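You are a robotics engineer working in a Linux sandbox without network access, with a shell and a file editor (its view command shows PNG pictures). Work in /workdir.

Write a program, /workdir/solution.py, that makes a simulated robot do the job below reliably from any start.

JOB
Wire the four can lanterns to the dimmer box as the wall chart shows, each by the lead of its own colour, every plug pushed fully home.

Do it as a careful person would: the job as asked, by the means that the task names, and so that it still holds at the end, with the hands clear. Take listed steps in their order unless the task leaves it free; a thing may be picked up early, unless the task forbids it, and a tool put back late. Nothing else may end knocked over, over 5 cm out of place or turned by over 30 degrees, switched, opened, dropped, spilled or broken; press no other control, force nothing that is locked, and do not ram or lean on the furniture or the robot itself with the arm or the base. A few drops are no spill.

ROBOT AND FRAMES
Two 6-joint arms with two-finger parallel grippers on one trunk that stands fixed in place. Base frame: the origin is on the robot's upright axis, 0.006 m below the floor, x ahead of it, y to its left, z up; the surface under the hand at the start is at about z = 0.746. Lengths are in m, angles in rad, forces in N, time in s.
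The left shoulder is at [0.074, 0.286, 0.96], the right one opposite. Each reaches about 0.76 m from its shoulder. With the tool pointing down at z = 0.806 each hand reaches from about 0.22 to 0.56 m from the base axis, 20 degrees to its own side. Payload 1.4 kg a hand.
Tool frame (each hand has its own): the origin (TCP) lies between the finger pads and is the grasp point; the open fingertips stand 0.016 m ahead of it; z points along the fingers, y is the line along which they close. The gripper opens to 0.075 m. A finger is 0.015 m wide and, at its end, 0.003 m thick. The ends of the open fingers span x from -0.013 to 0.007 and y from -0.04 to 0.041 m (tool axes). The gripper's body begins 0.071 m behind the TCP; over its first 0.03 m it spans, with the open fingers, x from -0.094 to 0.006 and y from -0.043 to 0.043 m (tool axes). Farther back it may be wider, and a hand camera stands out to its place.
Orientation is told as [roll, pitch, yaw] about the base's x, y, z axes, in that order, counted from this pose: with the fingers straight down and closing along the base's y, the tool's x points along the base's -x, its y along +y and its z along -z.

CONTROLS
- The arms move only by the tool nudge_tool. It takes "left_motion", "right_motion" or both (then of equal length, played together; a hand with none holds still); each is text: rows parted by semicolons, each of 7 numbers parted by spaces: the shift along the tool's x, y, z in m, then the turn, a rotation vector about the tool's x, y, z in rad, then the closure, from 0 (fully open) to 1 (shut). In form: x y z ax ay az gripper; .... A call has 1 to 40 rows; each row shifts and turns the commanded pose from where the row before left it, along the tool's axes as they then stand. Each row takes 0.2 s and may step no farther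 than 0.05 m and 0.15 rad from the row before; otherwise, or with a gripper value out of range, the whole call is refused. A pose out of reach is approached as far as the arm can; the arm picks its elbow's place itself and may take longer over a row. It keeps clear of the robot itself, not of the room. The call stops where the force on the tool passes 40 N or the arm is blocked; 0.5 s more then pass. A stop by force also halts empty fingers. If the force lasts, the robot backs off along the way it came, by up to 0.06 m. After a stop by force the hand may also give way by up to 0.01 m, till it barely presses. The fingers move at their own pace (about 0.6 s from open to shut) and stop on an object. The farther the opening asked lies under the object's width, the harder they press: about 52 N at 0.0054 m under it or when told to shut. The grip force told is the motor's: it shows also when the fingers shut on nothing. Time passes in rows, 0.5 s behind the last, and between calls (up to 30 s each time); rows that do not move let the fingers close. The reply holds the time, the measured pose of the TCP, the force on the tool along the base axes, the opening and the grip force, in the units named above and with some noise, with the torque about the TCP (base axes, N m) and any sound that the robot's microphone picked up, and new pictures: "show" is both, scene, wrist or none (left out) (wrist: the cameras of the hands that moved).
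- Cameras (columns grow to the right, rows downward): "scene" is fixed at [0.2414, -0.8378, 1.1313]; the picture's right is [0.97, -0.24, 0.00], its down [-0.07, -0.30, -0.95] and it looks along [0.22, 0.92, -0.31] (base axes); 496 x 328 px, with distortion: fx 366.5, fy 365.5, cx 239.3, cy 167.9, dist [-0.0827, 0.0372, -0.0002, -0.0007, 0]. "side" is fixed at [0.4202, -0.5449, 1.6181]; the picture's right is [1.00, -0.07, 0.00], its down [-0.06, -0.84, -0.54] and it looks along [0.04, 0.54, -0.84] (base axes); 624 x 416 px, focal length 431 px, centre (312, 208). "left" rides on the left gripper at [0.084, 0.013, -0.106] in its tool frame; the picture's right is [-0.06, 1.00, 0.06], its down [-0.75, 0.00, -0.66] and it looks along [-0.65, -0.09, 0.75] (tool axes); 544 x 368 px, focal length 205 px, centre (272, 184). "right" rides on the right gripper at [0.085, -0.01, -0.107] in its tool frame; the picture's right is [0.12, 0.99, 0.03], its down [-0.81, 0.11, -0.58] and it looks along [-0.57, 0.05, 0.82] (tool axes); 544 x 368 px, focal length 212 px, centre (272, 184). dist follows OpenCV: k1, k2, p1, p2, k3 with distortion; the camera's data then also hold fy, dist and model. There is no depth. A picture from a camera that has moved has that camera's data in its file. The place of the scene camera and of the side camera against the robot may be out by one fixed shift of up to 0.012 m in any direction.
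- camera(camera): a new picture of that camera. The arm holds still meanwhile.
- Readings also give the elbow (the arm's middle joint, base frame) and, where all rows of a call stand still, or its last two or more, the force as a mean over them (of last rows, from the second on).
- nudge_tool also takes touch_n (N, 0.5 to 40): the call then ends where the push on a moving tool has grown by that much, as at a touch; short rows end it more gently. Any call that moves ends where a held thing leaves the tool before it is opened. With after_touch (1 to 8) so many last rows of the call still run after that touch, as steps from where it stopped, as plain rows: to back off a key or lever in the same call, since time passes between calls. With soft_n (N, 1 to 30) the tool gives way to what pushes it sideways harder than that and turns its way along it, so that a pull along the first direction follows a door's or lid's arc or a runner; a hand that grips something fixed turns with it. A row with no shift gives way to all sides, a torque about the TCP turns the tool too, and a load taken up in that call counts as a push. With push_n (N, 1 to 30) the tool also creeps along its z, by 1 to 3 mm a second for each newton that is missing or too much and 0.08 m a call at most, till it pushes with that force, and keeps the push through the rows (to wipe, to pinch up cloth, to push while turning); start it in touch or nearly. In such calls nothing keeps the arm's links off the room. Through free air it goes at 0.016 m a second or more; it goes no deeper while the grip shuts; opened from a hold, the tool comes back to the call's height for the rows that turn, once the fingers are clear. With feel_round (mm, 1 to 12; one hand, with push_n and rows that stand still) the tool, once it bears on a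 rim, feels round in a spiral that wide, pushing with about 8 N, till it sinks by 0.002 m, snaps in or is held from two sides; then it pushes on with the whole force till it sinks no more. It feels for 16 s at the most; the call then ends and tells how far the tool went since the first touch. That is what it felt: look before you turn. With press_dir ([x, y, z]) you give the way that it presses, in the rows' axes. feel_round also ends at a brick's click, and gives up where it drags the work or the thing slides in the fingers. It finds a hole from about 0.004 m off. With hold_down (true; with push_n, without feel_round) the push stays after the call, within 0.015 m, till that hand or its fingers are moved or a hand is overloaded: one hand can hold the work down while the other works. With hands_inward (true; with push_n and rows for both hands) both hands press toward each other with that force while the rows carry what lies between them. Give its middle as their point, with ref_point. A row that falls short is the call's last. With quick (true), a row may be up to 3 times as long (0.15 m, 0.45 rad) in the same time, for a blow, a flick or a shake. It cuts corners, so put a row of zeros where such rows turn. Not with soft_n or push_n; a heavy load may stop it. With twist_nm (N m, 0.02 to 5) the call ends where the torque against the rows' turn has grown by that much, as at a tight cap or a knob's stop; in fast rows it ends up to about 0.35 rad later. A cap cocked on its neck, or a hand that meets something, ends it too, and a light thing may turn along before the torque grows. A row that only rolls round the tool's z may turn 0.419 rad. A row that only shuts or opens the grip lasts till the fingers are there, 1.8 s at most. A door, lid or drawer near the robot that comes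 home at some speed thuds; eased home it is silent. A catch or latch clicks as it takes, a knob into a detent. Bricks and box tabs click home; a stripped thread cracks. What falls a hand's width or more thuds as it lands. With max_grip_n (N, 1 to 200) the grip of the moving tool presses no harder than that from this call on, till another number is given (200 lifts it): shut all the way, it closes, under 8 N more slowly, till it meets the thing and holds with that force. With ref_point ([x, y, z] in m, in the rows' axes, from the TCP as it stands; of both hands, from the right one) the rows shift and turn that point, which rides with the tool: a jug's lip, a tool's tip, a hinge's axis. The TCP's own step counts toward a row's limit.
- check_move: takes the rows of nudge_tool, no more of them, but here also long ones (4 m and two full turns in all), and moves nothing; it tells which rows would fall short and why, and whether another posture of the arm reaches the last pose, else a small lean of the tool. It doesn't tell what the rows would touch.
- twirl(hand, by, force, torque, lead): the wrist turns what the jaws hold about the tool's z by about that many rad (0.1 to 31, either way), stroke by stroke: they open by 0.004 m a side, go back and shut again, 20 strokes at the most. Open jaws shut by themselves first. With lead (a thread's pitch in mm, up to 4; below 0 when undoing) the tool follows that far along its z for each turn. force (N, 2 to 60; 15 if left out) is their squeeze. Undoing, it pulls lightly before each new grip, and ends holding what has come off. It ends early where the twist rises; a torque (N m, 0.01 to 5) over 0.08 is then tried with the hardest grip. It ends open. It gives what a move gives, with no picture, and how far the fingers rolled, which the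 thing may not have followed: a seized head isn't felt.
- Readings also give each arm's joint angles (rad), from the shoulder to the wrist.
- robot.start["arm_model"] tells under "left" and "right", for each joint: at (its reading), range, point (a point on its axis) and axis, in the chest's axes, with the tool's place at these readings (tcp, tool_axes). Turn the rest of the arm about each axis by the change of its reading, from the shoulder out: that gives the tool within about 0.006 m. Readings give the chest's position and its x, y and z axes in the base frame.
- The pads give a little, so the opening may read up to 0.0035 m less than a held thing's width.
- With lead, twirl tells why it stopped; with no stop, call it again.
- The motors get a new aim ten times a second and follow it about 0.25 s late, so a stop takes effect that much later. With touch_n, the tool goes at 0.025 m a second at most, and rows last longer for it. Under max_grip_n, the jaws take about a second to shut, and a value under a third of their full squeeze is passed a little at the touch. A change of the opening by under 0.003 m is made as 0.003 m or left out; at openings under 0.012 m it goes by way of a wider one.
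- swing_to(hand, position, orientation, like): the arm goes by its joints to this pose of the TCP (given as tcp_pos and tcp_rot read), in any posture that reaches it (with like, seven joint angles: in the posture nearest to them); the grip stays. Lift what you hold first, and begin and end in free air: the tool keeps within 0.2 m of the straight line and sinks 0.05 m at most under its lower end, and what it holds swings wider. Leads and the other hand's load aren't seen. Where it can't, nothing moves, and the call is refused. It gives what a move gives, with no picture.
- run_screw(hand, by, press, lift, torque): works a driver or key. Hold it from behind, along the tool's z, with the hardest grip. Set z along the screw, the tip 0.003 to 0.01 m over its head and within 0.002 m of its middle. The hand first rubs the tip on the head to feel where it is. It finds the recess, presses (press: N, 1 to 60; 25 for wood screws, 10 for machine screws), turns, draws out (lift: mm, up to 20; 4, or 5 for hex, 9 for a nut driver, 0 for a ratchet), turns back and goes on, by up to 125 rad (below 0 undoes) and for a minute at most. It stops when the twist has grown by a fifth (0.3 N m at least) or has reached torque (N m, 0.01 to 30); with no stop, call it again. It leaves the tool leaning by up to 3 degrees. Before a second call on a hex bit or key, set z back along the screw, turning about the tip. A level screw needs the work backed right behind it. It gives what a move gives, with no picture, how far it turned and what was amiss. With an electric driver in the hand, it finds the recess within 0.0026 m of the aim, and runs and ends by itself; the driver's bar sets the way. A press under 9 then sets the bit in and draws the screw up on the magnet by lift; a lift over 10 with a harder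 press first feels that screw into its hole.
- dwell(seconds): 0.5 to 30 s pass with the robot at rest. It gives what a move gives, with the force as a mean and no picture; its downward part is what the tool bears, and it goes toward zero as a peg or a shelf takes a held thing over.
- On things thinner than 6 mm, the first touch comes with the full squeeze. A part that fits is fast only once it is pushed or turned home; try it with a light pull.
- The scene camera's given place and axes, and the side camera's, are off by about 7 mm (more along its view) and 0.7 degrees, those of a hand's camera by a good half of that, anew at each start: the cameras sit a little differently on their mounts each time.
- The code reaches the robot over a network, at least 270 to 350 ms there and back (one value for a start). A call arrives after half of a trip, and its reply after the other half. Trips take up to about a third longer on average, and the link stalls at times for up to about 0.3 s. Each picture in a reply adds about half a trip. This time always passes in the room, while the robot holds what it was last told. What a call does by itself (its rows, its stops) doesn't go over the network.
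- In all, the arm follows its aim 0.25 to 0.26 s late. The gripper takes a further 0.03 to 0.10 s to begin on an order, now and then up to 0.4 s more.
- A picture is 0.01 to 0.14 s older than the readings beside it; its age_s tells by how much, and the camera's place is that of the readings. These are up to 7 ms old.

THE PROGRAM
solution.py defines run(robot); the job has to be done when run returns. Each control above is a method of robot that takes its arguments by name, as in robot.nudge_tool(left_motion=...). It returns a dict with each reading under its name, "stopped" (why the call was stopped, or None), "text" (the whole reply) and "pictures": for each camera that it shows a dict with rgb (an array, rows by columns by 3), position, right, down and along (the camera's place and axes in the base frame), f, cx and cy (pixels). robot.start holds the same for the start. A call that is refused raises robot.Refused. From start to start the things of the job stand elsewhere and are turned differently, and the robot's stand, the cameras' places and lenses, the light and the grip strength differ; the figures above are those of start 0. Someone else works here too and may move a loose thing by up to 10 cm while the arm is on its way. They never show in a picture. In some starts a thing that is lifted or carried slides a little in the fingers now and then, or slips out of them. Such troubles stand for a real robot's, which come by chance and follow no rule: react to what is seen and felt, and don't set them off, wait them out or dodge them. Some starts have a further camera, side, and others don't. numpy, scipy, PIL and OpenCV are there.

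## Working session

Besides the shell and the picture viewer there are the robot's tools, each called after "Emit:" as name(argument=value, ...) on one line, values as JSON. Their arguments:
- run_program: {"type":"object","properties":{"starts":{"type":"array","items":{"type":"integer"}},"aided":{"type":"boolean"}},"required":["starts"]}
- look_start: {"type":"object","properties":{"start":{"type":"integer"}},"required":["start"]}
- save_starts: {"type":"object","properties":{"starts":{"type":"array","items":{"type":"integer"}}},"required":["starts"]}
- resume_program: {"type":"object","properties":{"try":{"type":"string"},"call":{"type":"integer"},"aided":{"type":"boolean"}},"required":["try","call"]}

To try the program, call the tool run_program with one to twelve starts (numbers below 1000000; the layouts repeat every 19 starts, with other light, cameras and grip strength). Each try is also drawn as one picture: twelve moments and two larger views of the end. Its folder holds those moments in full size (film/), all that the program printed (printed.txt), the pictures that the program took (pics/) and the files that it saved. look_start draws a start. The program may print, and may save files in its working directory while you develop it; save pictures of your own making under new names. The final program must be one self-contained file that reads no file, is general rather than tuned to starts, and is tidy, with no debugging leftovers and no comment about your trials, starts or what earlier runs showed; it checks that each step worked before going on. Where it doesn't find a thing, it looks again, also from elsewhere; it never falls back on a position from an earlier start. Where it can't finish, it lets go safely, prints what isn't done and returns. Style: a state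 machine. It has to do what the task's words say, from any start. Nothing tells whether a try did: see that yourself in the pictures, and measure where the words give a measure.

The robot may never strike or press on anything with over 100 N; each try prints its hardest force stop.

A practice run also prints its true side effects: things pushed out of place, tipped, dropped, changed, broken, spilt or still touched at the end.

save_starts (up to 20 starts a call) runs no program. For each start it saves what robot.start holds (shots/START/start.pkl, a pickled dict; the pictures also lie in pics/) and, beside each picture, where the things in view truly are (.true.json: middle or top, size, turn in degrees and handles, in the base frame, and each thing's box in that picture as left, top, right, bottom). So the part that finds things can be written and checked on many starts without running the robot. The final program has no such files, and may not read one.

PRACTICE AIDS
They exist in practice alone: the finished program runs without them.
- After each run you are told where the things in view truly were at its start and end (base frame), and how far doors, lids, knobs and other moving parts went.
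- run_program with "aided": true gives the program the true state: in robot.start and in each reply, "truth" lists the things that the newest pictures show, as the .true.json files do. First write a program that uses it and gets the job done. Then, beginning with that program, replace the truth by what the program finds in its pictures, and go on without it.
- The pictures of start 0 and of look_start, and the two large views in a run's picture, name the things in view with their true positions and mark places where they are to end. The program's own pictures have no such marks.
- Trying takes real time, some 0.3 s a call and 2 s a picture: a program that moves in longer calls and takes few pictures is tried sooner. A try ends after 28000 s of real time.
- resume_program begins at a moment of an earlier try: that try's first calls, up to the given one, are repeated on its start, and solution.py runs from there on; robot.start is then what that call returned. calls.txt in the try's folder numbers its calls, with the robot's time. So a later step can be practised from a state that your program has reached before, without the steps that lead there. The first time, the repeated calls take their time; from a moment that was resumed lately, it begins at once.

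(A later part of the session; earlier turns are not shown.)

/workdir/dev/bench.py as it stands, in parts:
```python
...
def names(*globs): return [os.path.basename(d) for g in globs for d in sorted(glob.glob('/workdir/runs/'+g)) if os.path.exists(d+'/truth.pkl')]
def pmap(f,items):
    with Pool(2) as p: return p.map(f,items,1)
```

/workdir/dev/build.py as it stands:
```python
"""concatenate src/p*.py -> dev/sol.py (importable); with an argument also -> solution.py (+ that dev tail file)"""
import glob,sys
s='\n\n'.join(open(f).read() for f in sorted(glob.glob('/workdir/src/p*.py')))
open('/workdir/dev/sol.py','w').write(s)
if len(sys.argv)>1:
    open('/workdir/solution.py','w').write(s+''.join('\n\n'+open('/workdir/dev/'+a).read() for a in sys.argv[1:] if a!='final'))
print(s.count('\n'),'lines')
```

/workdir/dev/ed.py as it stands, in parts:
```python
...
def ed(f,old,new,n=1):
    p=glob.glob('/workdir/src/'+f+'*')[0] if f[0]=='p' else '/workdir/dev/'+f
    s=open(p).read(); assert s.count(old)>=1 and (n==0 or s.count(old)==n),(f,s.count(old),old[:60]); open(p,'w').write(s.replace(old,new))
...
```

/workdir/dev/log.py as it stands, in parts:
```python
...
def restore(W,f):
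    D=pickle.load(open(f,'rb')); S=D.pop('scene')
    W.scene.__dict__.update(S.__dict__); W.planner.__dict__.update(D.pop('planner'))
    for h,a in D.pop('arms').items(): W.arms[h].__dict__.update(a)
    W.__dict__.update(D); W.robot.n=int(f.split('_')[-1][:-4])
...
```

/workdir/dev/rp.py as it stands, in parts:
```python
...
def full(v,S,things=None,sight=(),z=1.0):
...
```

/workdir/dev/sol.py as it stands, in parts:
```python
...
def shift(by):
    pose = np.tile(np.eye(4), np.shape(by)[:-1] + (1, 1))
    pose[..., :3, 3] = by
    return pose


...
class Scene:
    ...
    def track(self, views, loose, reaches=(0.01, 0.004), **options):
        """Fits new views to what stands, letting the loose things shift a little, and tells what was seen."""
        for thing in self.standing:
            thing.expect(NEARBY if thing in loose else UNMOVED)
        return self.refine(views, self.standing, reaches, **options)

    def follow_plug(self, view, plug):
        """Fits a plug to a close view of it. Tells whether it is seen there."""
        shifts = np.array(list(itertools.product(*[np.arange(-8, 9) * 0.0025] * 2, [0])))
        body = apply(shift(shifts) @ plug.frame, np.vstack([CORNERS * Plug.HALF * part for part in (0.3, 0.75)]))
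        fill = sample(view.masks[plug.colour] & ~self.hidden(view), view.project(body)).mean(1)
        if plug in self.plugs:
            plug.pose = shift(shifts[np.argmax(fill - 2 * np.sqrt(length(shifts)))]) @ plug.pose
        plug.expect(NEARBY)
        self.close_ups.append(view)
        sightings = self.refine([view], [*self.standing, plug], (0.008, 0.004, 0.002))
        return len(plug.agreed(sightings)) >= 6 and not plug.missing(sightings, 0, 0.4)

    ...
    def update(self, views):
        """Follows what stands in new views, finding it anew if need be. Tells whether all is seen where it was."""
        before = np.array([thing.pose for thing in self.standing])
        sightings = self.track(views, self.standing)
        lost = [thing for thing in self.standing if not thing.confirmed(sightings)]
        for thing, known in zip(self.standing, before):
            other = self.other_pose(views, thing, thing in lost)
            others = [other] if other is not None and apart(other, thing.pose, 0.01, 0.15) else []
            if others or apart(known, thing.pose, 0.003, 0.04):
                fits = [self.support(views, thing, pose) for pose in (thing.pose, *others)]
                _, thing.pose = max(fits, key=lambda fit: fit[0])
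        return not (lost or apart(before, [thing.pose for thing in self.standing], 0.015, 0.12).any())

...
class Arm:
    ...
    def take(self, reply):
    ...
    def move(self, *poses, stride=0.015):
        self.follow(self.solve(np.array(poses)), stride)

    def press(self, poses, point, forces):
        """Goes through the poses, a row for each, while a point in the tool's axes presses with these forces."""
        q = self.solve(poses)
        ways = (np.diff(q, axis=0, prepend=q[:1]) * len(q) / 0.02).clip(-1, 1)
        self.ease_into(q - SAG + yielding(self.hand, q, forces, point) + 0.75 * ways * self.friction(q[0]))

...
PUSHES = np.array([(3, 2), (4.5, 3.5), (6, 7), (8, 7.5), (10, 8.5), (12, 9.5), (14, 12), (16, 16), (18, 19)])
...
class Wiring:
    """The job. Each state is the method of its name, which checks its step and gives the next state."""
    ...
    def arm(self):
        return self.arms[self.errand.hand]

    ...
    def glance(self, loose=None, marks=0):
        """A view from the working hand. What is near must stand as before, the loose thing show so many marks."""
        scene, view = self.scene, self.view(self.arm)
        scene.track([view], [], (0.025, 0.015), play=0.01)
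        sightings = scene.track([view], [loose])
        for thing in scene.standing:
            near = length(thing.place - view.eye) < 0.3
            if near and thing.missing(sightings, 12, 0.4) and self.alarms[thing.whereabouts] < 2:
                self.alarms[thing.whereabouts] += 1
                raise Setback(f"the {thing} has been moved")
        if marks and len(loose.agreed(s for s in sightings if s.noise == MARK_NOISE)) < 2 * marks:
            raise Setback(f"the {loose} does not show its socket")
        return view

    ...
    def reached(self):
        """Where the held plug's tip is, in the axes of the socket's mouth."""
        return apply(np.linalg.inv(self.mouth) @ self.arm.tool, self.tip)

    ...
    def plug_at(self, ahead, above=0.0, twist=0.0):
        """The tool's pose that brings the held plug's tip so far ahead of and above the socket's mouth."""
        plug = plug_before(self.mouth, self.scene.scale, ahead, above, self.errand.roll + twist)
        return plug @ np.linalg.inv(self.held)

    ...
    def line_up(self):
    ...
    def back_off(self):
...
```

```bash
cd /workdir; cat dev/t_line.py; cat dev/t_look.py; cat dev/t_sv.py; cat dev/log.py; cat dev/rp.py
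```

```text
"""true minus believed place of the held plug before each FIND_HOLE, in the mouth's axes"""
from bench import *
import sys
def cases(name):
    R=Run(name); T=pickle.load(open(R.d+'/truth.pkl','rb')); L=[k for k,_ in itertools.groupby(open(R.d+'/out.txt').read().split('\n'))]; o=[]
    for i,l in enumerate(L):
        if l.startswith(' => '): e=l
        m=re.match(r'\[(\d+)\] t\d+ r\d+ line_up',l)
        if m: lu=int(m[1])
        m=re.match(r'\[(\d+)\] t\d+ r\d+ find_hole',l)
        if not m or not L[i-1].startswith('    from'): continue
        n=int(m[1]); fr=np.array(L[i-1].split('[')[1][:-1].split(),float); w=e.split(); c=w[3]; box='B' in re.search(r'-> [rygb]([LB])',e)[1]
        tips=[x for x in L[i+1:i+9] if x.startswith('    tip')]; nxt=[x for x in L[i+1:i+12] if x.startswith('[')][0]
        H=[t for k in sorted(T) if k<=n for t in T[k] if t['name'].startswith('dimmer' if box else c+' can')][-1]; s=[t for k in T for t in T[k] if 'lantern' in t['name']][0]['size'][2]/.167
        z=H['centre'][2]+(0 if box else (.0385-.0835)*s)
        M=level((*H['centre'][:2],z),np.radians(H['yaw']+90))@shift(np.array((-.048,(2.5-dict(red=2,yellow=4,green=1,blue=3)[c])*.03655,0) if box else (-.041,0,0))*s)
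        P=[apply(np.linalg.inv(M),t['centre'])*1000+(22.8*s,0,0) for t in T[n] if t['name']==c+' plug']
        if P and tips: o.append(dict(name=name,lu=lu,n=n,hand=w[2],c=c,box=box,err=min(P,key=length)-fr,true=min(P,key=length),miss='back_off' in nxt,tip=np.array(tips[0].split('[')[2].split(']')[0].split(),float)))
    return [x for x in o if length(x['err'])<40]
if __name__=='__main__':
    C=sum(pmap(cases,[n for n in names(*sys.argv[1:]) if n[:3] not in('053','054')]),[])
    for b in (0,1):
        E=np.array([c['err'] for c in C if c['box']==b and not c['miss']]); print('box',b,len(E),'mean',E.mean(0),'sd',E.std(0),'miss',sum(c['miss'] for c in C if c['box']==b),'tip',np.percentile([c['tip'][0] for c in C if c['box']==b and not c['miss']],(5,50,95)))
    for c in C:
        if c['miss']: print(c['name'][-3:],c['n'],c['hand'][0],c['c'][0]+'LB'[c['box']],'err',c['err'].round(),'true',c['true'].round(),'tip',c['tip'].round())
"""replay all LOOKs of runs with the current code: standing errors, gaps, plugs"""
from bench import *
import time,sys
def one(name):
    R,L=looks(name); o=[]; rolls={}; unsure=0; T=0
    for n,m,ks,P,pl in L:
        S=R.snap(n)['scene']; rolls.update(S.rolls); S.rolls=dict(rolls); e0=bad(errs(S,P),8,6); V=[]; t=time.time(); msg=''
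        for part in (ks[:6],ks[6:]):
            if not part: break
            V+=[R.view(k,S) for k in part]; sure=S.update(V); g=S.gaps(V); S.seated=[s for s in g if g[s]<.012]
            if sure and len(S.seated)==len(g): break
            if not e0 and len(V)==6: unsure+=1
        S.spot_plugs(V); T=max(T,time.time()-t); e=bad(errs(S,P))
        for s in g:
            there=any(c==s.colour and length(p-(S.plug_in(s).place-S.table*Z))<.012 for c,p,_ in pl)
            if there!=(g[s]<.012): msg+=f' GAP {s.colour[0]}{"LB"[s.on_box]} {g[s]*1000:.0f} true {there}'
        old=R.snap(m)['scene'].plugs
        for p in S.plugs:
            d=min([length((q-p.place)[:2]) for c,q,_ in pl if c==p.colour and q[2]<.025]+[9])
            if d>.007: msg+=f' FALSE {p.colour} {d*1000:.0f}'
            for q in old:
                if q.colour==p.colour and length(q.place-p.place)<.015 and abs(wrap(q.heading-p.heading))>1: msg+=f' FLIP {p.colour} {np.round(p.place[:2]*1000)} now {np.degrees(p.heading):.0f}'
        for c,q,tl in pl:
            if q[2]<.028 and not any(p.colour==c and length((q-p.place)[:2])<.012 for p in S.plugs): msg+=f' unseen {c} {np.round(q*1000)}'
        if e or msg: o.append(f'{name[-3:]} {n} v{len(V)} [{e0}] -> [{e}]{msg}')
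    return '\n'.join(o+[f'{name} {len(L)} looks, needlessly unsure {unsure}, max {T:.0f}s'])
if __name__=='__main__':
    for o in pmap(one,names(*sys.argv[1:])): print(o)
"""replay surveys + first look of runs with the current code"""
import os; os.environ['OMP_NUM_THREADS']='1'; os.environ['OPENBLAS_NUM_THREADS']='1'
from bench import *
import sys
def load(name):
    R=Run(name); n0,n1=R.N[:2]; S0=R.snap(n0)['scene']; S=Scene(0.741); S.mounts=S0.mounts; S.chart=S0.chart
    txt=open(R.d+'/out.txt').read(); nc=int(re.search(r'\[(\d+)\] t\d+ r\d+ read_chart',txt)[1])
    V=[R.view(k,S) for k in [k for k in sorted(R.M) if k<=nc][-14:]]
    T=pickle.load(open(R.d+'/truth.pkl','rb')); A={}
    for k in sorted(T):
        if k<=n1:
            for t in T[k]: A[t['name'],*np.round(np.array(t['centre'][:2])/.02)]=t
    return R,S,V,list(A.values()),[k for k in sorted(R.M) if n0<k<=n1]
def rep(S,V,A):
    tr=lambda t:[np.array(a['centre'][:2])@(1,1j) for a in A if a['name']==('dimmer box' if t is S.box else t.colour+(' plug' if isinstance(t,Plug) else ' can lantern'))]
    a=np.array([t.place[:2]@(1,1j) for t in S.standing]); b=np.array([tr(t)[0] for t in S.standing]); k=((a-a.mean())*(b-b.mean()).conj()).sum()/(abs(b-b.mean())**2).sum()
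    e=lambda t:min(abs(t.place[:2]@(1,1j)-(k*(x-b.mean())+a.mean())) for x in tr(t))*1000
    sg=S.sightings(V,S.standing,.004); ok=sum(len(t.agreed(sg)) for t in S.standing)/sum(len(s.points)+s.missed for s in sg)
    s=[x for x in A if 'lantern' in x['name']][0]['size'][2]/.167
    return f"k {abs(k):.3f} s {S.scale/s:.3f} dev {max(map(e,S.standing)):.1f} plugs {len(S.plugs)} {max(map(e,S.plugs)):.1f} agree {ok:.2f} play {np.sqrt(np.mean([v.play**2 for v in V]))*1000:.1f}"
def one(name):
    R,S,V,A,ks=load(name); ok=S.survey(V); o=f'{name[-3:]} {int(ok)} '+rep(S,V,A)
    V=[R.view(k,S) for k in ks[:6]]; S.update(V); S.spot_plugs(V)
    return o+' | '+rep(S,V,A)[15:]
if __name__=='__main__':
    for o in pmap(one,[n for n in names(*sys.argv[1:]) if n[:3] not in('053','054')]): print(o)
# ---- dev logging tail
import os,sys,time,pickle,traceback,copy
os.environ['OMP_NUM_THREADS']='1'; cv2.setNumThreads(1)
np.set_printoptions(precision=1,suppress=True,linewidth=200)
class Spy:
    def __init__(s,r): s.r=r; s.start=r.start; s.Refused=r.Refused; s.n=0; s.t=0; s.truth=r.start.get('truth')
    def __getattr__(s,name):
        def call(**k):
            s.n+=1; r=getattr(s.r,name)(**k); s.t=r.get('time_s',s.t)
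            if name=='camera':
                s.truth=r.get('truth'); TRUTH[s.n]=s.truth
            for l in r['text'].split('\n'):
                if l.startswith(('heard','stopped')) or 'out of reach' in l: print('   !',s.n,l[:250])
            return r
        return call
MOVES=[]; TRUTH={}
def hook(cls,name,after=None,before=None):
    f=getattr(cls,name)
    def g(self,*a,**k):
        b=before(self,*a,**k) if before else None
        r=f(self,*a,**k)
        try: after and after(self,r,b,*a,**k)
        except Exception as e: print('hook error',name,e)
        return r
    setattr(cls,name,g)
def desc(t): return f'{t} {np.round(t.place[:2]*1000).astype(int)} {np.degrees(t.heading):.0f}'
def sk(s): return s.colour[0]+'LB'[s.on_box]
def snapshot(W):
    S=copy.copy(W.scene); S.close_ups=[]
    D={k:v for k,v in W.__dict__.items() if k not in('robot','scene','planner','arms','views')}
    D.update(scene=S,planner={k:v for k,v in W.planner.__dict__.items() if k not in('scene','lanes',)},arms={h:{k:v for k,v in a.__dict__.items() if k not in('robot','scene')} for h,a in W.arms.items()})
    return D
def state_in(name):
    def before(W):
        print(f'[{W.robot.n}] t{W.robot.t:.0f} r{time.time()-T0:.0f} {name}')
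        if name in('choose','look','finish','line_up','recover'): pickle.dump(snapshot(W),open(f'snap_{W.robot.n}.pkl','wb'))
    return before
def chosen(W,r,b):
    e=W.errand
    if e and r!=State.FINISH: print(' =>',W.robot.n,e.hand,desc(e.thing),'->',sk(e.socket) if e.socket else (np.round(place_of(e.goal)[:2]*1000).tolist(),round(np.degrees(heading_of(e.goal)))),f'cost {e.cost:.2f} lean {np.arccos(-e.grip[2,2]):.2f} hd {np.degrees(np.arctan2(-e.grip[0,1],e.grip[1,1])):.0f} roll {e.roll} open {e.opening}'+(f' skew {rotation_of(e.skew)}' if e.skew is not None and abs(rotation_of(e.skew)).max()>.01 else ''))
def install():
    import types
    m=types.ModuleType('sol'); m.__dict__.update(globals()); sys.modules['sol']=m
    for v in list(globals().values()):
        if isinstance(v,type) and v.__module__==__name__: v.__module__='sol'
    for st in State: hook(Wiring,st.name.lower(),before=state_in(st.name.lower()))
    hook(Wiring,'choose',after=chosen)
    hook(Arm,'take',after=lambda a,r,b,reply:MOVES.append((a.hand,a.robot.n,None,None,a.readings,getattr(a,'command',None),a.opening,a.force)))
    hook(Wiring,'shut',after=lambda W,r,b,g:print(f'    shut [{W.robot.n}]',place_of(W.errand.grip@g)[:1]*1000,'w',W.arm.opening))
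    def held(W,r,b,view=None):
        if view: print(f'    held [{W.robot.n}] {W.slides[-1][0]*1000:.1f} {np.degrees(W.slides[-1][1]):.1f} w',W.arm.opening)
    hook(Wiring,'check_hold',after=held)
    hook(Wiring,'carry',after=lambda W,r,b,p:print(f'    carry [{W.robot.n}] lag',place_of(W.arm.tool-p)*1000))
    hook(Wiring,'find_hole',before=lambda W:print('    from',W.reached()*1000))
    hook(Wiring,'in_hole',after=lambda W,r,b,w:print(f'    tip [{W.robot.n}]',W.reached()*1000,'' if r else 'MISS'))
    hook(Wiring,'twist',before=lambda W,*a:W.reached(),after=lambda W,r,b,f,g:print(f'    twist',g,'d',(W.reached()-b)*1000,'F',W.arm.force@W.mouth[:3,:3]))
    hook(Scene,'gaps',after=lambda S,r,b,v:print('    gaps',len(v),' '.join(f'{sk(s)} {g*1000:.1f}' for s,g in r.items())))
    hook(Scene,'spot_plugs',after=lambda S,r,b,v:len(S.plugs)!=len(S.pending) and print('    plugs',len(v),''.join(p.colour[0] for p in S.plugs),'of',''.join(s.colour[0] for s in S.pending)))
    def upd(S,r,b,views):
        o=[f'{t.colour} {(t.place-place_of(p))[:2]*1000} {np.degrees(wrap(t.heading-heading_of(p))):.0f}' for t,p in zip(S.standing,b) if length(t.place-place_of(p))>.006 or abs(wrap(t.heading-heading_of(p)))>.08]
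        if o: print('    update',len(views),o,r)
    hook(Scene,'update',before=lambda S,v:[t.pose for t in S.standing],after=upd)
    hook(Wiring,'glance',before=lambda W,*a:[t.pose for t in W.scene.standing],after=lambda W,r,b,*a:upd(W.scene,'',b,[r]))
def restore(W,f):
    D=pickle.load(open(f,'rb')); S=D.pop('scene')
    W.scene.__dict__.update(S.__dict__); W.planner.__dict__.update(D.pop('planner'))
    for h,a in D.pop('arms').items(): W.arms[h].__dict__.update(a)
    W.__dict__.update(D); W.robot.n=int(f.split('_')[-1][:-4])
def body(W): W.run()
MOST_SETBACKS=9; MOST_ERRANDS=26
def run(robot):
    global T0; T0=time.time(); install()
    o=sys.stdout; sys.stdout=open('out.txt','w',buffering=1)
    try: W=Wiring(Spy(robot)); body(W)
    except Exception: traceback.print_exc(file=sys.stdout); print('CRASH',file=o)
    finally: pickle.dump(MOVES,open('moves.pkl','wb')); pickle.dump(TRUTH,open('truth.pkl','wb')); sys.stdout=o
    print('seated',len(W.scene.seated),'errands',W.errands,'setbacks',W.setbacks)
"""replay helpers: views and snapshots of a run"""
import os; os.path.exists("/workdir/view/a.png") and os.remove("/workdir/view/a.png")
from sol import *
import glob,json,pickle
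from mont import mont
np.set_printoptions(precision=1,suppress=True,linewidth=200)
class Run:
    def __init__(s,name):
        s.d=d=glob.glob('/workdir/runs/'+name)[0]
        C=[int(l.split()[0]) for l in open(d+'/calls.txt') if 'camera' in l and l[0].isdigit()]
        F=sorted([f for f in glob.glob(d+'/pics/*.png') if '/000_' not in f],key=lambda f:int(f.split('/')[-1].split('_')[0]))
        s.mv=pickle.load(open(d+'/moves.pkl','rb'))
        s.M=dict(zip(C[::-1],F[::-1])); s.N=sorted(int(f.split('_')[-1][:-4]) for f in glob.glob(d+'/snap_*.pkl'))
    def snap(s,n):
        D=pickle.load(open(f'{s.d}/snap_{max(k for k in s.N if k<=n)}.pkl','rb')); S=D['scene']
        S.leads={c:g for c,g in S.leads.items() if g.dtype!=np.uint8}
        if not hasattr(S,'rolls'): S.rolls=dict(S.seated); S.seated=list(S.seated); S.close_ups=[]; S.snapped=set(S.seated)
        for t in S.standing+S.plugs: t.leeway=getattr(t,'leeway',ANYWHERE)
        return D
    def view(s,n,S=None,opening=None):
        f=s.M[n]; h=f.split('_')[-1][:-4]; J=json.load(open(f[:-4]+'.json')); J['rgb']=cv2.imread(f)[...,::-1]
        if not hasattr(s,'mv'): s.mv=pickle.load(open(s.d+'/moves.pkl','rb'))
        q={m[0]:m[4] for m in s.mv if m[1]<=n}; o=[x for x in HANDS if x!=h][0]
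        opening=opening or [m[6] for m in s.mv if m[1]<=n and m[0]==h][-1]
        v=View(J,h,q[h],opening,arm_hulls(o,q[o]+S.offsets[o],0.02,S.mounts[o]) if S and o in q else [])
        return S.set_camera(v) if S else v
def overlay(v,things,z=6,w=30,c=None,pts=()):
    c=np.round(v.project(apply(v.tool,0.012*Z)) if c is None else c).astype(int); lo=c-w
    im=cv2.resize(np.clip(v.image,0,255).astype(np.uint8)[lo[1]:lo[1]+2*w,lo[0]:lo[0]+2*w],None,fx=z,fy=z,interpolation=cv2.INTER_CUBIC)
    px=lambda p:tuple(np.round((p-lo+.5)*z-.5).astype(int).tolist())
    for t in things:
        C=np.array(list(itertools.product((-1,1),repeat=3)))
        for a,b in itertools.combinations(C,2):
            if (a!=b).sum()==1: cv2.line(im,*[px(v.project(apply(t.frame,x*Plug.HALF))) for x in (a,b)],(255,0,255),1,cv2.LINE_AA)
        cv2.circle(im,px(v.project(apply(t.frame,Plug.TIP*X))),3,(0,255,255),-1)
    for p in pts: cv2.circle(im,px(p),2,(255,255,255),-1)
    return im[::-1,::-1]
def full(v,S,things=None,sight=(),z=1.0):
    im=np.ascontiguousarray(cv2.resize(np.clip(v.image,0,255).astype(np.uint8),None,fx=z,fy=z,interpolation=cv2.INTER_CUBIC))
    px=lambda p:tuple(np.round((np.nan_to_num(p,nan=-99).clip(-3000,3000)+.5)*z-.5).astype(int).tolist())
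    C=np.array(list(itertools.product((-1,1),repeat=3)))
    for t in things or S.standing:
        dx,dy,_,lo,hi=t.SOLIDS[0]
        if isinstance(t,Plug): dx=Plug.HALF[0]
        for a,b in itertools.combinations(C,2):
            P=[v.project(apply(t.frame,x*(dx,dy,(hi-lo)/2)+(hi+lo)/2*Z)) for x in (a,b)]
            if (a!=b).sum()==1 and np.isfinite(P).all(): cv2.line(im,*map(px,P),(255,0,255),1,cv2.LINE_AA)
    for s in sight:
        if s.view is v:
            for p,e in zip(s.pixels,s.errors()): cv2.circle(im,px(p),2,(0,255,255) if abs(e)<1.8 else (255,0,0),-1)
    return im[::-1,::-1]
```

```bash
cd /workdir; python3 dev/build.py; cd dev; (time python3 t_sv.py '055_*') 2>&1 | tail -16; python3 t_line.py '05[125]_*' | head -60
```

```text
2275 lines
762 1 k 0.992 s 0.992 dev 0.4 plugs 8 1.7 agree 0.98 play 2.3 |  dev 0.7 plugs 8 2.6 agree 0.98 play 4.1
763 1 k 0.997 s 0.997 dev 0.8 plugs 8 0.6 agree 0.95 play 2.4 |  dev 1.3 plugs 8 1.7 agree 0.92 play 4.1
764 1 k 0.984 s 0.981 dev 1.7 plugs 8 2.2 agree 0.98 play 3.2 |  dev 1.1 plugs 7 140.5 agree 0.90 play 4.2
765 1 k 1.001 s 0.998 dev 1.1 plugs 8 3.0 agree 0.98 play 2.3 |  dev 1.1 plugs 8 2.3 agree 0.97 play 3.6
766 1 k 0.995 s 0.997 dev 0.6 plugs 8 1.9 agree 0.98 play 2.0 |  dev 0.6 plugs 8 2.1 agree 0.98 play 3.5
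767 1 k 0.999 s 0.997 dev 0.9 plugs 8 1.3 agree 0.98 play 1.8 |  dev 1.0 plugs 8 2.8 agree 0.97 play 2.9
768 1 k 0.997 s 0.994 dev 1.3 plugs 8 1.7 agree 0.98 play 1.5 |  dev 1.3 plugs 8 2.1 agree 0.93 play 2.7
770 1 k 1.001 s 0.995 dev 0.5 plugs 8 0.8 agree 0.97 play 1.6 |  dev 0.8 plugs 8 2.6 agree 0.96 play 2.7
772 1 k 1.000 s 1.001 dev 0.6 plugs 8 1.8 agree 0.97 play 2.3 |  dev 0.9 plugs 8 2.8 agree 0.96 play 3.2
775 1 k 0.997 s 0.997 dev 0.4 plugs 8 1.5 agree 0.95 play 2.3 |  dev 0.6 plugs 8 1.2 agree 0.94 play 3.1
776 1 k 0.999 s 1.001 dev 0.5 plugs 8 1.0 agree 0.98 play 2.4 |  dev 0.6 plugs 8 2.1 agree 0.99 play 3.4
778 1 k 0.998 s 0.994 dev 1.6 plugs 8 2.0 agree 0.97 play 1.8 |  dev 1.6 plugs 8 1.7 agree 0.95 play 3.4

real	1m19.981s
user	2m35.070s
sys	0m2.440s
box 0 142 mean [-1.8 -0.  -0.2] sd [2.5 1.  1.1] miss 37 tip [2.  4.7 7.7]
box 1 144 mean [-1.9  0.1 -0.3] sd [2.7 1.1 0.9] miss 12 tip [1.9 4.7 8.6]
380 422 r yL err [ 7. -1. -3.] true [ 0.  8. -1.] tip [ -6.  11. -15.]
380 433 r yL err [ 8. -4. -0.] true [-1.  7. -3.] tip [ -8.  13. -18.]
380 444 r yL err [ 9.  3. -1.] true [ 0.  8. -3.] tip [ -8.   8. -19.]
380 499 r yL err [-8.  0.  1.] true [-13.   1.   7.] tip [7. 2. 1.]
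383 422 r bL err [-0.  0.  1.] true [-11.   7.   8.] tip [ 1.  8. -6.]
383 434 r bL err [-0. -2. -0.] true [-10.   3.   4.] tip [ 2.  8. -4.]
383 446 r bL err [-2.  3.  1.] true [-12.   6.   6.] tip [ 1.  6. -6.]
384 201 r gB err [-4. -0. -1.] true [-10.   1.   4.] tip [8. 4. 0.]
384 214 r gB err [-5.  3.  1.] true [-10.   3.   5.] tip [9. 4. 1.]
384 355 r bB err [-6. -0.  2.] true [-11.  -0.   8.] tip [ 8.  3. -4.]
384 368 r bB err [-6.  2.  2.] true [-11.   3.   7.] tip [ 7.  1. -0.]
386 171 r bB err [ 0. -1. -1.] true [-6.  2.  3.] tip [-0. -2. -3.]
386 184 r bB err [ 1. -3. -1.] true [-5. -2.  5.] tip [-1. -2. -4.]
386 902 r yB err [-6.  1.  1.] true [-10.   4.   6.] tip [ 6. -2. -3.]
577 748 l rL err [-5.  0.  3.] true [-13.  -2.   6.] tip [ 6. -2. -5.]
577 761 l rL err [-5.  3.  2.] true [-11.   1.   7.] tip [ 6. -2. -6.]
577 773 l rL err [-5. -4.  2.] true [-11.  -4.   7.] tip [ 6. -2. -6.]
578 326 r yL err [-1.  0. -0.] true [-7. -1.  4.] tip [ 2.  4. -1.]
578 339 r yL err [-2.  3. -2.] true [-7.  1.  5.] tip [ 2.  2. -2.]
580 389 r gL err [-0. -1. -4.] true [-4.  1.  4.] tip [ 0.  3. -4.]
580 402 r gL err [-1.  2. -3.] true [-7.  3.  2.] tip [ 2. -0. -1.]
581 399 l gL err [-7. -0.  2.] true [-13.   1.   7.] tip [ 7.  3. -2.]
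581 412 l gL err [-7. -3.  2.] true [-10.  -2.   7.] tip [ 8.  4. -2.]
581 425 l gL err [-8.  3.  3.] true [-14.   5.   7.] tip [ 7.  4. -2.]
588 204 r gL err [-14.   0.   3.] true [-19.   0.  10.] tip [13. -1.  8.]
588 229 r gL err [-14.   2.   4.] true [-22.   2.   9.] tip [13. -2.  6.]
588 771 r yL err [1. 0. 1.] true [-12.  -4.   3.] tip [-1. -7. -9.]
588 783 r yL err [1. 3. 1.] true [-12.  -0.   4.] tip [ -0.  -6. -10.]
588 795 r yL err [ 1. -3. -1.] true [-5. -4.  6.] tip [ -0.  -1. -10.]
588 851 r yL err [-4. -0.  2.] true [-9. -1.  7.] tip [ 5. -3. -6.]
588 862 r yL err [-3.  3.  3.] true [-10.   1.   8.] tip [ 4. -6. -4.]
588 874 r yL err [-4. -3. -0.] true [-10.  -3.   9.] tip [ 5. -1. -2.]
762 126 l bL err [-3. -0.  0.] true [-9. -0.  4.] tip [ 3.  1. -7.]
762 350 r yL err [-3.  0.  0.] true [-11.  -0.   1.] tip [5. 2. 3.]
762 579 l yL err [ 3. -1. -0.] true [-2. -1.  6.] tip [-2. -4. -5.]
764 554 r rB err [-4.  0.  0.] true [-8.  0.  7.] tip [ 6.  4. -1.]
764 567 r rB err [-3.  3. -0.] true [-8.  3.  6.] tip [ 5.  3. -3.]
764 1142 r bL err [-7.  1.  2.] true [-12.   2.  10.] tip [ 8.  2. -3.]
764 1155 r bL err [-7.  2.  4.] true [-13.   2.  13.] tip [ 8.  2. -1.]
764 1168 r bL err [-7. -4.  5.] true [-13.  -4.  11.] tip [ 8. -1. -3.]
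764 1234 r bL err [-7. -2.  3.] true [-13.  -3.  13.] tip [ 8.  3. -3.]
764 1247 r bL err [-7.  3.  4.] true [-12.   4.  10.] tip [ 9.  1. -4.]
764 1260 r bL err [-7. -4.  3.] true [-11.  -3.  11.] tip [ 8.  2. -4.]
764 1376 r bL err [-8. -1.  3.] true [-14.  -2.  12.] tip [ 9.  0. -4.]
764 1389 r bL err [-6. -3.  4.] true [-12.  -2.   8.] tip [ 8.  3. -3.]
764 1402 r bL err [-7.  2.  4.] true [-12.   4.  10.] tip [ 9.  4. -3.]
765 550 r bB err [ 8.  1. -3.] true [0. 5. 4.] tip [-4.  0. -7.]
765 562 r bB err [ 8. -4. -5.] true [ 1. -1.  1.] tip [-4.  4. -5.]
765 573 r bB err [ 9.  3. -5.] true [1. 5. 2.] tip [-7.  3. -9.]
```

```bash
cd /workdir; diff -rq src src_055; cat dev/ed.py; cat dev/seg.sh; cat dev/x6.py dev/x1p.py
```

```text
"""ed(file, old, new): exact single replacement in a source part"""
import glob
def ed(f,old,new,n=1):
    p=glob.glob('/workdir/src/'+f+'*')[0] if f[0]=='p' else '/workdir/dev/'+f
    s=open(p).read(); assert s.count(old)>=1 and (n==0 or s.count(old)==n),(f,s.count(old),old[:60]); open(p,'w').write(s.replace(old,new))
def between(f,a,b,new):
    """replace from the start of a up to (not including) b; b=None: to the end"""
    p=glob.glob('/workdir/src/'+f+'*')[0] if f[0]=='p' else '/workdir/dev/'+f
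    s=open(p).read(); assert s.count(a)==1,(f,s.count(a),a); i=s.index(a); j=s.index(b,i+1) if b else len(s); open(p,'w').write(s[:i]+new+s[j:])
#!/bin/bash
# seg.sh run from to : raw log between two call numbers
python3 - "$@" <<'P'
import sys,re,glob
f=glob.glob('/workdir/runs/'+sys.argv[1])[0]+'/out.txt'; a,b=map(int,sys.argv[2:4]); n=0
for l in open(f):
    m=re.search(r'\[(\d+)\]',l)
    if m: n=int(m[1])
    if a<=n<=b: print(re.sub(' +',' ',l.rstrip())[:150],end='\n' if not l.startswith('    twist') else '')
P
def body(W):
    t=W.robot.start['time_s']
    restore(W,'/workdir/runs/052_start588/snap_595.pkl' if t>1500 else '/workdir/runs/051_start383/snap_461.pkl')
    for a in W.arms.values(): a.take(W.robot.start)
    arm=W.arm; W.parting=arm.tool; W.failed=None
    def say(k):
        r=W.robot.camera(camera=arm.hand)
        print(k,(place_of(arm.tool)-W.scene.table*Z)*1000,'w',arm.opening,'F',arm.force,[(t['name'][:3],np.round(np.array(t['centre'])[:2]*1000).tolist(),t['tilt']) for t in r['truth'] if 'box' in t['name']])
    hook(Arm,'drive',after=lambda a,r,b,p:say('drive'))
    state=FIRST; say('start')
    while state!=State.LOOK:
        print(state)
        try: state=getattr(W,state.name.lower())()
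        except Setback as e: print(e); W.failed=state; state=State.RECOVER
FIRST=State.WITHDRAW
```

```bash
cd /workdir/dev; python3 - <<'P'
from ed import *
ed('t_line.py',"miss='back_off' in nxt,","miss='back_off' in nxt,fr=fr,tip2=np.array(([x for x in itertools.takewhile(lambda x:not x.startswith('['),L[i+1:]) if x.startswith('    tip')] or tips)[-1].split('[')[2].split(']')[0].split(),float),")
P
cat > t_line2.py <<'P'
from t_line import *
C=sum(pmap(cases,[n for n in names(*sys.argv[1:]) if n[:3] not in('053','054')]),[])
for c in C:
    if c['miss']: print(c['name'][-3:],c['n'],c['hand'][0],c['c'][0]+'LB'[c['box']],'err',c['err'].round(),'from',c['fr'].round(),'tip',c['tip'].round(),'tip2',c['tip2'].round(),'true',(c['tip']+c['err']).round(),(c['tip2']+c['err']).round())
G=[c for c in C if not c['miss']]
for k in ('fr','tip','tip2'):
    E=np.array([c[k]+(k!='fr')*c['err'] for c in G]); print(k,E.mean(0),E.std(0))
by={}
for c in G: by.setdefault((c['name'][-3:],c['hand'][0]),[]).append(c['err'][0])
print('between',np.std([np.mean(v) for v in by.values() if len(v)>2]),'within',np.sqrt(np.mean([np.var(v,ddof=1) for v in by.values() if len(v)>2])))
P
python3 t_line2.py '05[125]_*'
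```

```text
380 422 r yL err [ 7. -1. -3.] from [-7.  9.  2.] tip [ -6.  11. -15.] tip2 [ -6.  11. -15.] true [  1.  10. -18.] [  1.  10. -18.]
380 433 r yL err [ 8. -4. -0.] from [-9. 11. -3.] tip [ -8.  13. -18.] tip2 [ -8.  13. -18.] true [  0.   9. -18.] [  0.   9. -18.]
380 444 r yL err [ 9.  3. -1.] from [-9.  5. -2.] tip [ -8.   8. -19.] tip2 [ -8.   8. -19.] true [  1.  11. -20.] [  1.  11. -20.]
380 499 r yL err [-8.  0.  1.] from [-6.  0.  6.] tip [7. 2. 1.] tip2 [ 8.  6. -4.] true [-0.  2.  3.] [-0.  6. -3.]
383 422 r bL err [-0.  0.  1.] from [-11.   7.   8.] tip [ 1.  8. -6.] tip2 [ 1.  8. -6.] true [ 0.  9. -5.] [ 0.  9. -5.]
383 434 r bL err [-0. -2. -0.] from [-10.   5.   4.] tip [ 2.  8. -4.] tip2 [ 2.  8. -4.] true [ 1.  6. -4.] [ 1.  6. -4.]
383 446 r bL err [-2.  3.  1.] from [-10.   4.   5.] tip [ 1.  6. -6.] tip2 [ 1.  6. -6.] true [-1.  9. -4.] [-1.  9. -4.]
384 201 r gB err [-4. -0. -1.] from [-6.  1.  5.] tip [8. 4. 0.] tip2 [ 11. -12. -16.] true [ 4.  3. -1.] [  7. -12. -17.]
384 214 r gB err [-5.  3.  1.] from [-5.  1.  4.] tip [9. 4. 1.] tip2 [ 12. -12. -17.] true [4. 6. 1.] [  7.  -9. -17.]
384 355 r bB err [-6. -0.  2.] from [-5. -0.  6.] tip [ 8.  3. -4.] tip2 [  6.  -9. -18.] true [ 1.  3. -2.] [  0.  -9. -17.]
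384 368 r bB err [-6.  2.  2.] from [-5.  1.  5.] tip [ 7.  1. -0.] tip2 [  6. -12. -13.] true [1. 4. 2.] [  1.  -9. -11.]
386 171 r bB err [ 0. -1. -1.] from [-6.  2.  4.] tip [-0. -2. -3.] tip2 [ -1.  10. -22.] true [ 0. -3. -4.] [ -1.   9. -23.]
386 184 r bB err [ 1. -3. -1.] from [-6.  0.  6.] tip [-1. -2. -4.] tip2 [ -1.  10. -22.] true [ 0. -5. -5.] [ -0.   7. -23.]
386 902 r yB err [-6.  1.  1.] from [-4.  2.  5.] tip [ 6. -2. -3.] tip2 [  6.  12. -21.] true [ 0. -1. -2.] [  0.  13. -19.]
577 748 l rL err [-5.  0.  3.] from [-8. -2.  4.] tip [ 6. -2. -5.] tip2 [ 7. -1. -8.] true [ 1. -2. -2.] [ 2. -1. -5.]
577 761 l rL err [-5.  3.  2.] from [-6. -2.  6.] tip [ 6. -2. -6.] tip2 [ 6. -2. -6.] true [ 1.  1. -5.] [ 1.  1. -5.]
577 773 l rL err [-5. -4.  2.] from [-6. -0.  5.] tip [ 6. -2. -6.] tip2 [  8.   4. -12.] true [ 1. -5. -3.] [  3.   0. -10.]
578 326 r yL err [-1.  0. -0.] from [-5. -1.  4.] tip [ 2.  4. -1.] tip2 [  6. -20. -28.] true [ 1.  5. -1.] [  4. -19. -28.]
578 339 r yL err [-2.  3. -2.] from [-6. -2.  7.] tip [ 2.  2. -2.] tip2 [  5. -20. -27.] true [ 0.  5. -3.] [  3. -17. -28.]
580 389 r gL err [-0. -1. -4.] from [-4.  2.  8.] tip [ 0.  3. -4.] tip2 [ -1. -10. -20.] true [ 0.  2. -8.] [ -1. -11. -24.]
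580 402 r gL err [-1.  2. -3.] from [-6.  1.  6.] tip [ 2. -0. -1.] tip2 [  1. -14. -18.] true [ 0.  2. -5.] [ -0. -12. -21.]
581 399 l gL err [-7. -0.  2.] from [-6.  1.  5.] tip [ 7.  3. -2.] tip2 [ 11.  14. -12.] true [ 0.  3. -0.] [  4.  14. -10.]
581 412 l gL err [-7. -3.  2.] from [-4.  1.  5.] tip [ 8.  4. -2.] tip2 [13.  5. -3.] true [ 1.  0. -0.] [ 6.  2. -1.]
581 425 l gL err [-8.  3.  3.] from [-6.  1.  4.] tip [ 7.  4. -2.] tip2 [ 12.  16. -12.] true [-1.  8.  0.] [ 4. 19. -9.]
588 204 r gL err [-14.   0.   3.] from [-5.  0.  7.] tip [13. -1.  8.] tip2 [14.  7.  2.] true [-1. -1. 11.] [1. 7. 5.]
588 229 r gL err [-14.   2.   4.] from [-8.  0.  6.] tip [13. -2.  6.] tip2 [11.  6.  0.] true [-1. -0. 10.] [-2.  8.  4.]
588 771 r yL err [1. 0. 1.] from [-12.  -5.   3.] tip [-1. -7. -9.] tip2 [-1. -7. -9.] true [-0. -6. -9.] [-0. -6. -9.]
588 783 r yL err [1. 3. 1.] from [-13.  -3.   3.] tip [ -0.  -6. -10.] tip2 [ -0.  -6. -10.] true [ 0. -3. -8.] [ 0. -3. -8.]
588 795 r yL err [ 1. -3. -1.] from [-6. -1.  7.] tip [ -0.  -1. -10.] tip2 [ -0.  -1. -10.] true [  1.  -4. -11.] [  1.  -4. -11.]
588 851 r yL err [-4. -0.  2.] from [-4. -1.  5.] tip [ 5. -3. -6.] tip2 [ 5. -3. -6.] true [ 0. -3. -3.] [ 0. -3. -3.]
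588 862 r yL err [-3.  3.  3.] from [-6. -2.  6.] tip [ 4. -6. -4.] tip2 [ 4. -6. -4.] true [ 1. -3. -1.] [ 1. -3. -1.]
588 874 r yL err [-4. -3. -0.] from [-6.  1.  9.] tip [ 5. -1. -2.] tip2 [ 5. -6. -3.] true [ 0. -5. -2.] [  0. -10.  -3.]
762 126 l bL err [-3. -0.  0.] from [-6.  0.  4.] tip [ 3.  1. -7.] tip2 [ 3.  1. -7.] true [-0.  0. -7.] [-0.  0. -7.]
762 350 r yL err [-3.  0.  0.] from [-7. -0.  1.] tip [5. 2. 3.] tip2 [  5. -18. -18.] true [2. 2. 3.] [  2. -18. -18.]
762 579 l yL err [ 3. -1. -0.] from [-5. -0.  6.] tip [-2. -4. -5.] tip2 [-2. -4. -5.] true [ 1. -5. -5.] [ 1. -5. -5.]
764 554 r rB err [-4.  0.  0.] from [-3. -0.  7.] tip [ 6.  4. -1.] tip2 [  5. -10. -16.] true [ 1.  4. -1.] [  1.  -9. -15.]
764 567 r rB err [-3.  3. -0.] from [-5.  0.  6.] tip [ 5.  3. -3.] tip2 [  4. -12. -18.] true [ 2.  6. -3.] [  1.  -9. -18.]
764 1142 r bL err [-7.  1.  2.] from [-6.  1.  8.] tip [ 8.  2. -3.] tip2 [10. -6. -9.] true [ 2.  2. -1.] [ 3. -5. -7.]
764 1155 r bL err [-7.  2.  4.] from [-6.  0.  9.] tip [ 8.  2. -1.] tip2 [ 10.  -9. -11.] true [1. 4. 3.] [ 2. -7. -7.]
764 1168 r bL err [-7. -4.  5.] from [-6.  0.  6.] tip [ 8. -1. -3.] tip2 [ 10. -12. -10.] true [ 2. -5.  2.] [  3. -15.  -5.]
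764 1234 r bL err [-7. -2.  3.] from [-5. -1. 10.] tip [ 8.  3. -3.] tip2 [ 10.  -2. -10.] true [1. 1. 0.] [ 3. -3. -6.]
764 1247 r bL err [-7.  3.  4.] from [-5.  0.  6.] tip [ 9.  1. -4.] tip2 [ 11.  -4. -11.] true [1. 4. 0.] [ 3. -1. -7.]
764 1260 r bL err [-7. -4.  3.] from [-5.  1.  8.] tip [ 8.  2. -4.] tip2 [ 11.  -1. -11.] true [ 2. -2. -1.] [ 4. -5. -7.]
764 1376 r bL err [-8. -1.  3.] from [-6. -0.  9.] tip [ 9.  0. -4.] tip2 [10. -0. -9.] true [ 0. -1. -1.] [ 1. -2. -6.]
764 1389 r bL err [-6. -3.  4.] from [-5.  1.  4.] tip [ 8.  3. -3.] tip2 [  9.   1. -10.] true [ 2. -0.  1.] [ 3. -3. -6.]
764 1402 r bL err [-7.  2.  4.] from [-5.  2.  6.] tip [ 9.  4. -3.] tip2 [ 10.  -3. -10.] true [1. 6. 1.] [ 3. -1. -6.]
765 550 r bB err [ 8.  1. -3.] from [-7.  4.  7.] tip [-4.  0. -7.] tip2 [-4.  0. -7.] true [ 4.  1. -9.] [ 4.  1. -9.]
765 562 r bB err [ 8. -4. -5.] from [-7.  3.  6.] tip [-4.  4. -5.] tip2 [-4.  4. -5.] true [  4.  -0. -11.] [  4.  -0. -11.]
765 573 r bB err [ 9.  3. -5.] from [-8.  2.  7.] tip [-7.  3. -9.] tip2 [-7.  3. -9.] true [  2.   6. -14.] [  2.   6. -14.]
fr [-5.6 -0.1  5.6] [1.1 1.4 1.5]
tip [ 2.9  0.1 -0.2] [1.2 1.2 1.3]
tip2 [ 4.6 -0.3  0. ] [1.3 1.4 1.1]
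between 1.2636098354457745 within 2.4366348323610376
```

```bash
cd /workdir/dev; cat >> t_line2.py <<'P'
E=np.array([c['err'] for c in C]); print('slope',np.polyfit(E[:,0],E[:,2],1))
print([(c['name'],c['lu'],c['n']) for c in C if c['miss'] and c['n']<430])
P
python3 t_line2.py '05[125]_*' | tail -2; cat build.py; head -3 ../runs/051_start386/calls.txt; grep -n "line_up" ../runs/051_start386/out.txt | head -3;  grep -n "line_up" ../runs/051_start384/out.txt | head -3; grep -n "line_up" ../runs/052_start578/out.txt | head -4; grep -n "line_up" ../runs/051_start383/out.txt | head -6
```

```text
slope [-0.2 -0.6]
[('051_start380', 414, 422), ('051_start383', 408, 422), ('051_start384', 192, 201), ('051_start384', 207, 214), ('051_start384', 342, 355), ('051_start384', 361, 368), ('051_start386', 159, 171), ('051_start386', 177, 184), ('052_start578', 315, 326), ('052_start578', 332, 339), ('052_start580', 377, 389), ('052_start580', 394, 402), ('052_start581', 388, 399), ('052_start581', 405, 412), ('052_start581', 418, 425), ('052_start588', 196, 204), ('052_start588', 222, 229), ('055_start762', 117, 126), ('055_start762', 342, 350)]
"""concatenate src/p*.py -> dev/sol.py (importable); with an argument also -> solution.py (+ that dev tail file)"""
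import glob,sys
s='\n\n'.join(open(f).read() for f in sorted(glob.glob('/workdir/src/p*.py')))
open('/workdir/dev/sol.py','w').write(s)
if len(sys.argv)>1:
    open('/workdir/solution.py','w').write(s+''.join('\n\n'+open('/workdir/dev/'+a).read() for a in sys.argv[1:] if a!='final'))
print(s.count('\n'),'lines')
1 1.0 s swing_to
2 5.6 s nudge_tool
3 6.0 s camera
34:[159] t442 r415 line_up
45:[177] t492 r518 line_up
56:[190] t530 r602 line_up
39:[192] t507 r490 line_up
50:[207] t549 r594 line_up
61:[220] t587 r684 line_up
20:[97] t268 r396 line_up
46:[138] t378 r568 line_up
72:[179] t490 r742 line_up
102:[222] t609 r932 line_up
11:[65] t163 r178 line_up
41:[106] t273 r328 line_up
67:[150] t382 r505 line_up
95:[191] t489 r662 line_up
132:[261] t665 r915 line_up
171:[333] t849 r1195 line_up
```

```bash
cd /workdir/dev; python3 - <<'P'
from ed import *
ed('p4',"""        before = np.array([thing.pose for thing in self.standing])
        sightings = self.track(views, self.standing)
""","""        before = np.array([thing.pose for thing in self.standing])
        self.orient(views)
        sightings = self.track(views, self.standing)
""")
ed('p4',"""    def follow_plug(self, view, plug):""","""    def orient(self, views):
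        \"\"\"Fits new views roughly to what stands, however far the arm's play has put them off.\"\"\"
        self.track(views, [], (0.025, 0.015), play=0.01)

    def follow_plug(self, view, plug):""")
ed('p7',"scene.track([view], [], (0.025, 0.015), play=0.01)","scene.orient([view])")
P
cat > x7.py <<'P'
def x_sway(W,heights,pull):
    sway=np.append(np.resize([2.3,2.3,-2.3,-2.3],len(heights)-1),0)
    W.arm.press(shift(W.mouth[:3,:3]@pull)@W.plug_at(0,heights),W.tip,PUSHES[0,0]*W.mouth[:3,0]+np.outer(sway,W.mouth[:3,1]))
def x_find(W,v):
    o=''; off=W.reached()-(-.005,0,.007); o+=f' from {W.reached()*1000}'
    pull=(off.clip(-.002,.002)-off)*(v>0)
    W.arm.move(shift(W.mouth[:3,:3]@pull)@W.plug_at(0.002,0.007))
    for k in range(v):
        x_sway(W,np.full(8,.008),pull); r=W.reached(); o+=f' t {r*1000}'
        W.mouth=W.mouth@shift((r[0]-.0005)*np.array([1,0,-.3]))
        if k: pull=pull-.7*r[1]*Y
    x_sway(W,np.linspace(.007,-.011,24),pull); o+=f' s {W.reached()*1000}'
    ok=IN(W,.006)
    if ok: TW(W,*PUSHES[:2]); o+=f' w {W.reached()*1000}'; ok=IN(W,.006)
    return ok,o
IN,TW=Wiring.in_hole,Wiring.twist
def body(W):
    t=W.robot.start['time_s']
    restore(W,'/workdir/runs/'+min(CASES,key=lambda c:abs(c[0]-t))[1])
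    for a in W.arms.values(): a.take(W.robot.start)
    felt=W.felt; log=open('x.txt','w',buffering=1); W.aside=0
    for inj in INJ:
        for v in VARS:
            W.felt=lambda view,pose:felt(view,pose)@shift(np.array(inj)/1000)
            W.planner.failures[W.errand.socket,W.arm.hand]=1
            W.line_up(); W.arm.snapped=False
            ok,o=x_find(W,v); print(inj,v,'OK  ' if ok else 'MISS',' '.join(o.split()),file=log)
            W.misses=0; W.back_off(); W.aside=0
CASES=[(442,'051_start386/snap_159.pkl'),(507,'051_start384/snap_192.pkl'),(830,'052_start578/snap_315.pkl'),(1050,'051_start383/snap_408.pkl')]
INJ=[(0,0,0),(-6,0,2),(6,0,-2),(-2,2,0),(-2,-2,0),(-9,0,3)]; VARS=(0,1,2)
P
grep "^\[315\]" ../runs/052_start578/out.txt; grep "^\[408\]" ../runs/051_start383/out.txt; cd ..; python3 dev/build.py log.py x7.py
```

```text
[315] t873 r1403 line_up
[408] t1035 r1491 line_up
2280 lines
```

Emit:
resume_program(try="051_start386", call=159)

```text
start 386: the program ran to its end; ended at 443 s after 0 calls; force stops 0; side effects: blue lead a is still touched; picture: runs/056_start386/film.png
truly, at the start (base frame, m): green lead middle [0.29, -0.053, 0.746]; green plug middle [0.339, 0.138, 0.75], turned -106.0 degrees; green plug middle [0.32, -0.241, 0.75], turned -69.0 degrees; red lead middle [0.388, 0.053, 0.746]; red plug middle [0.425, 0.265, 0.75], turned -137.0 degrees; red plug middle [0.355, -0.16, 0.75], turned -45.0 degrees; blue lead middle [0.432, 0.016, 0.746]; blue plug middle [0.495, 0.233, 0.75], turned 115.0 degrees; blue plug middle [0.413, -0.213, 0.75], turned 133.0 degrees; yellow lead middle [0.493, -0.074, 0.746]; yellow plug middle [0.502, 0.155, 0.75], turned -133.0 degrees; yellow plug middle [0.448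, -0.28, 0.75], turned -91.0 degrees; green can lantern middle [0.565, -0.185, 0.83], turned -44.0 degrees; red can lantern middle [0.546, 0.333, 0.83], turned -103.0 degrees; blue can lantern middle [0.541, -0.346, 0.83], turned -116.0 degrees; dimmer box middle [0.636, 0.012, 0.783], turned -26.0 degrees
truly, at the end (base frame, m): green lead middle [0.29, -0.053, 0.746]; green plug middle [0.339, 0.138, 0.75], turned -106.0 degrees; green plug middle [0.32, -0.241, 0.75], turned -69.0 degrees; red lead middle [0.388, 0.053, 0.746]; red plug middle [0.425, 0.265, 0.75], turned -137.0 degrees; red plug middle [0.355, -0.16, 0.75], turned -45.0 degrees; blue lead middle [0.44, 0.024, 0.761]; blue plug middle [0.495, 0.237, 0.807], turned 2.0 degrees; blue plug middle [0.413, -0.202, 0.75], turned 174.0 degrees; yellow lead middle [0.493, -0.074, 0.746]; yellow plug middle [0.502, 0.155, 0.75], turned -132.0 degrees; yellow plug middle [0.448, -0.28, 0.75], turned -91.0 degrees; yellow can lantern middle [0.569, 0.187, 0.83], turned -89.0 degrees; red can lantern middle [0.562, 0.302, 0.83], turned -81.0 degrees; dimmer box middle [0.636, 0.012, 0.783], turned -26.0 degrees
CRASH
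seated 0 errands 3 setbacks 0
```

```bash
cd /workdir; cat runs/056_start386/out.txt | tail; grep -n -B2 -A12 "^\[159\]" runs/051_start386/out.txt
```

```text
  File "solution.py", line 2387, in body
    W.line_up(); W.arm.snapped=False
    ~~~~~~~~~^^
  File "solution.py", line 2302, in g
    b=before(self,*a,**k) if before else None
      ~~~~~~^^^^^^^^^^^^^
  File "solution.py", line 2318, in before
    if name in('choose','look','finish','line_up','recover'): pickle.dump(snapshot(W),open(f'snap_{W.robot.n}.pkl','wb'))
                                                              ~~~~~~~~~~~^^^^^^^^^^^^^^^^^^^^^^^^^^^^^^^^^^^^^^^^^^^^^^^^
AttributeError: Can't get local object 'body.<locals>.<lambda>'
32-    shut [157] [-2.] w 0.0112
33-    held [159] -0.6 1.7 w 0.0112
34:[159] t442 r415 line_up
35-    carry [166] lag [ 0.2 -0.7 -2.3]
36-    held [167] -0.6 1.7 w 0.0112
37-    held [169] -0.2 0.0 w 0.0112
38-    held [171] -0.6 1.7 w 0.0112
39-    from [-6.   2.3  4.4]
40-[171] t463 r455 find_hole
41-    tip [173] [-0.3 -2.  -3. ] 
42-    twist [4.5 3.5] d [ -0.6  11.9 -18.9] F [-6.9  6.5  0.9]
43-    tip [174] [ -1.    9.9 -21.9] MISS
44-[174] t478 r487 back_off
45-[177] t492 r518 line_up
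46-    carry [179] lag [ 0.8 -3.2  3.6]
```

```bash
cd /workdir/dev; python3 - <<'P'
from ed import *
ed('x7.py',"felt=W.felt;","felt=Wiring.felt;")
ed('x7.py',"W.felt=lambda view,pose:felt(view,pose)","Wiring.felt=lambda W,view,pose:felt(W,view,pose)")
ed('x7.py',"(830,","(873,")
P
cd ..; python3 dev/build.py log.py x7.py
```

```text
2280 lines
```

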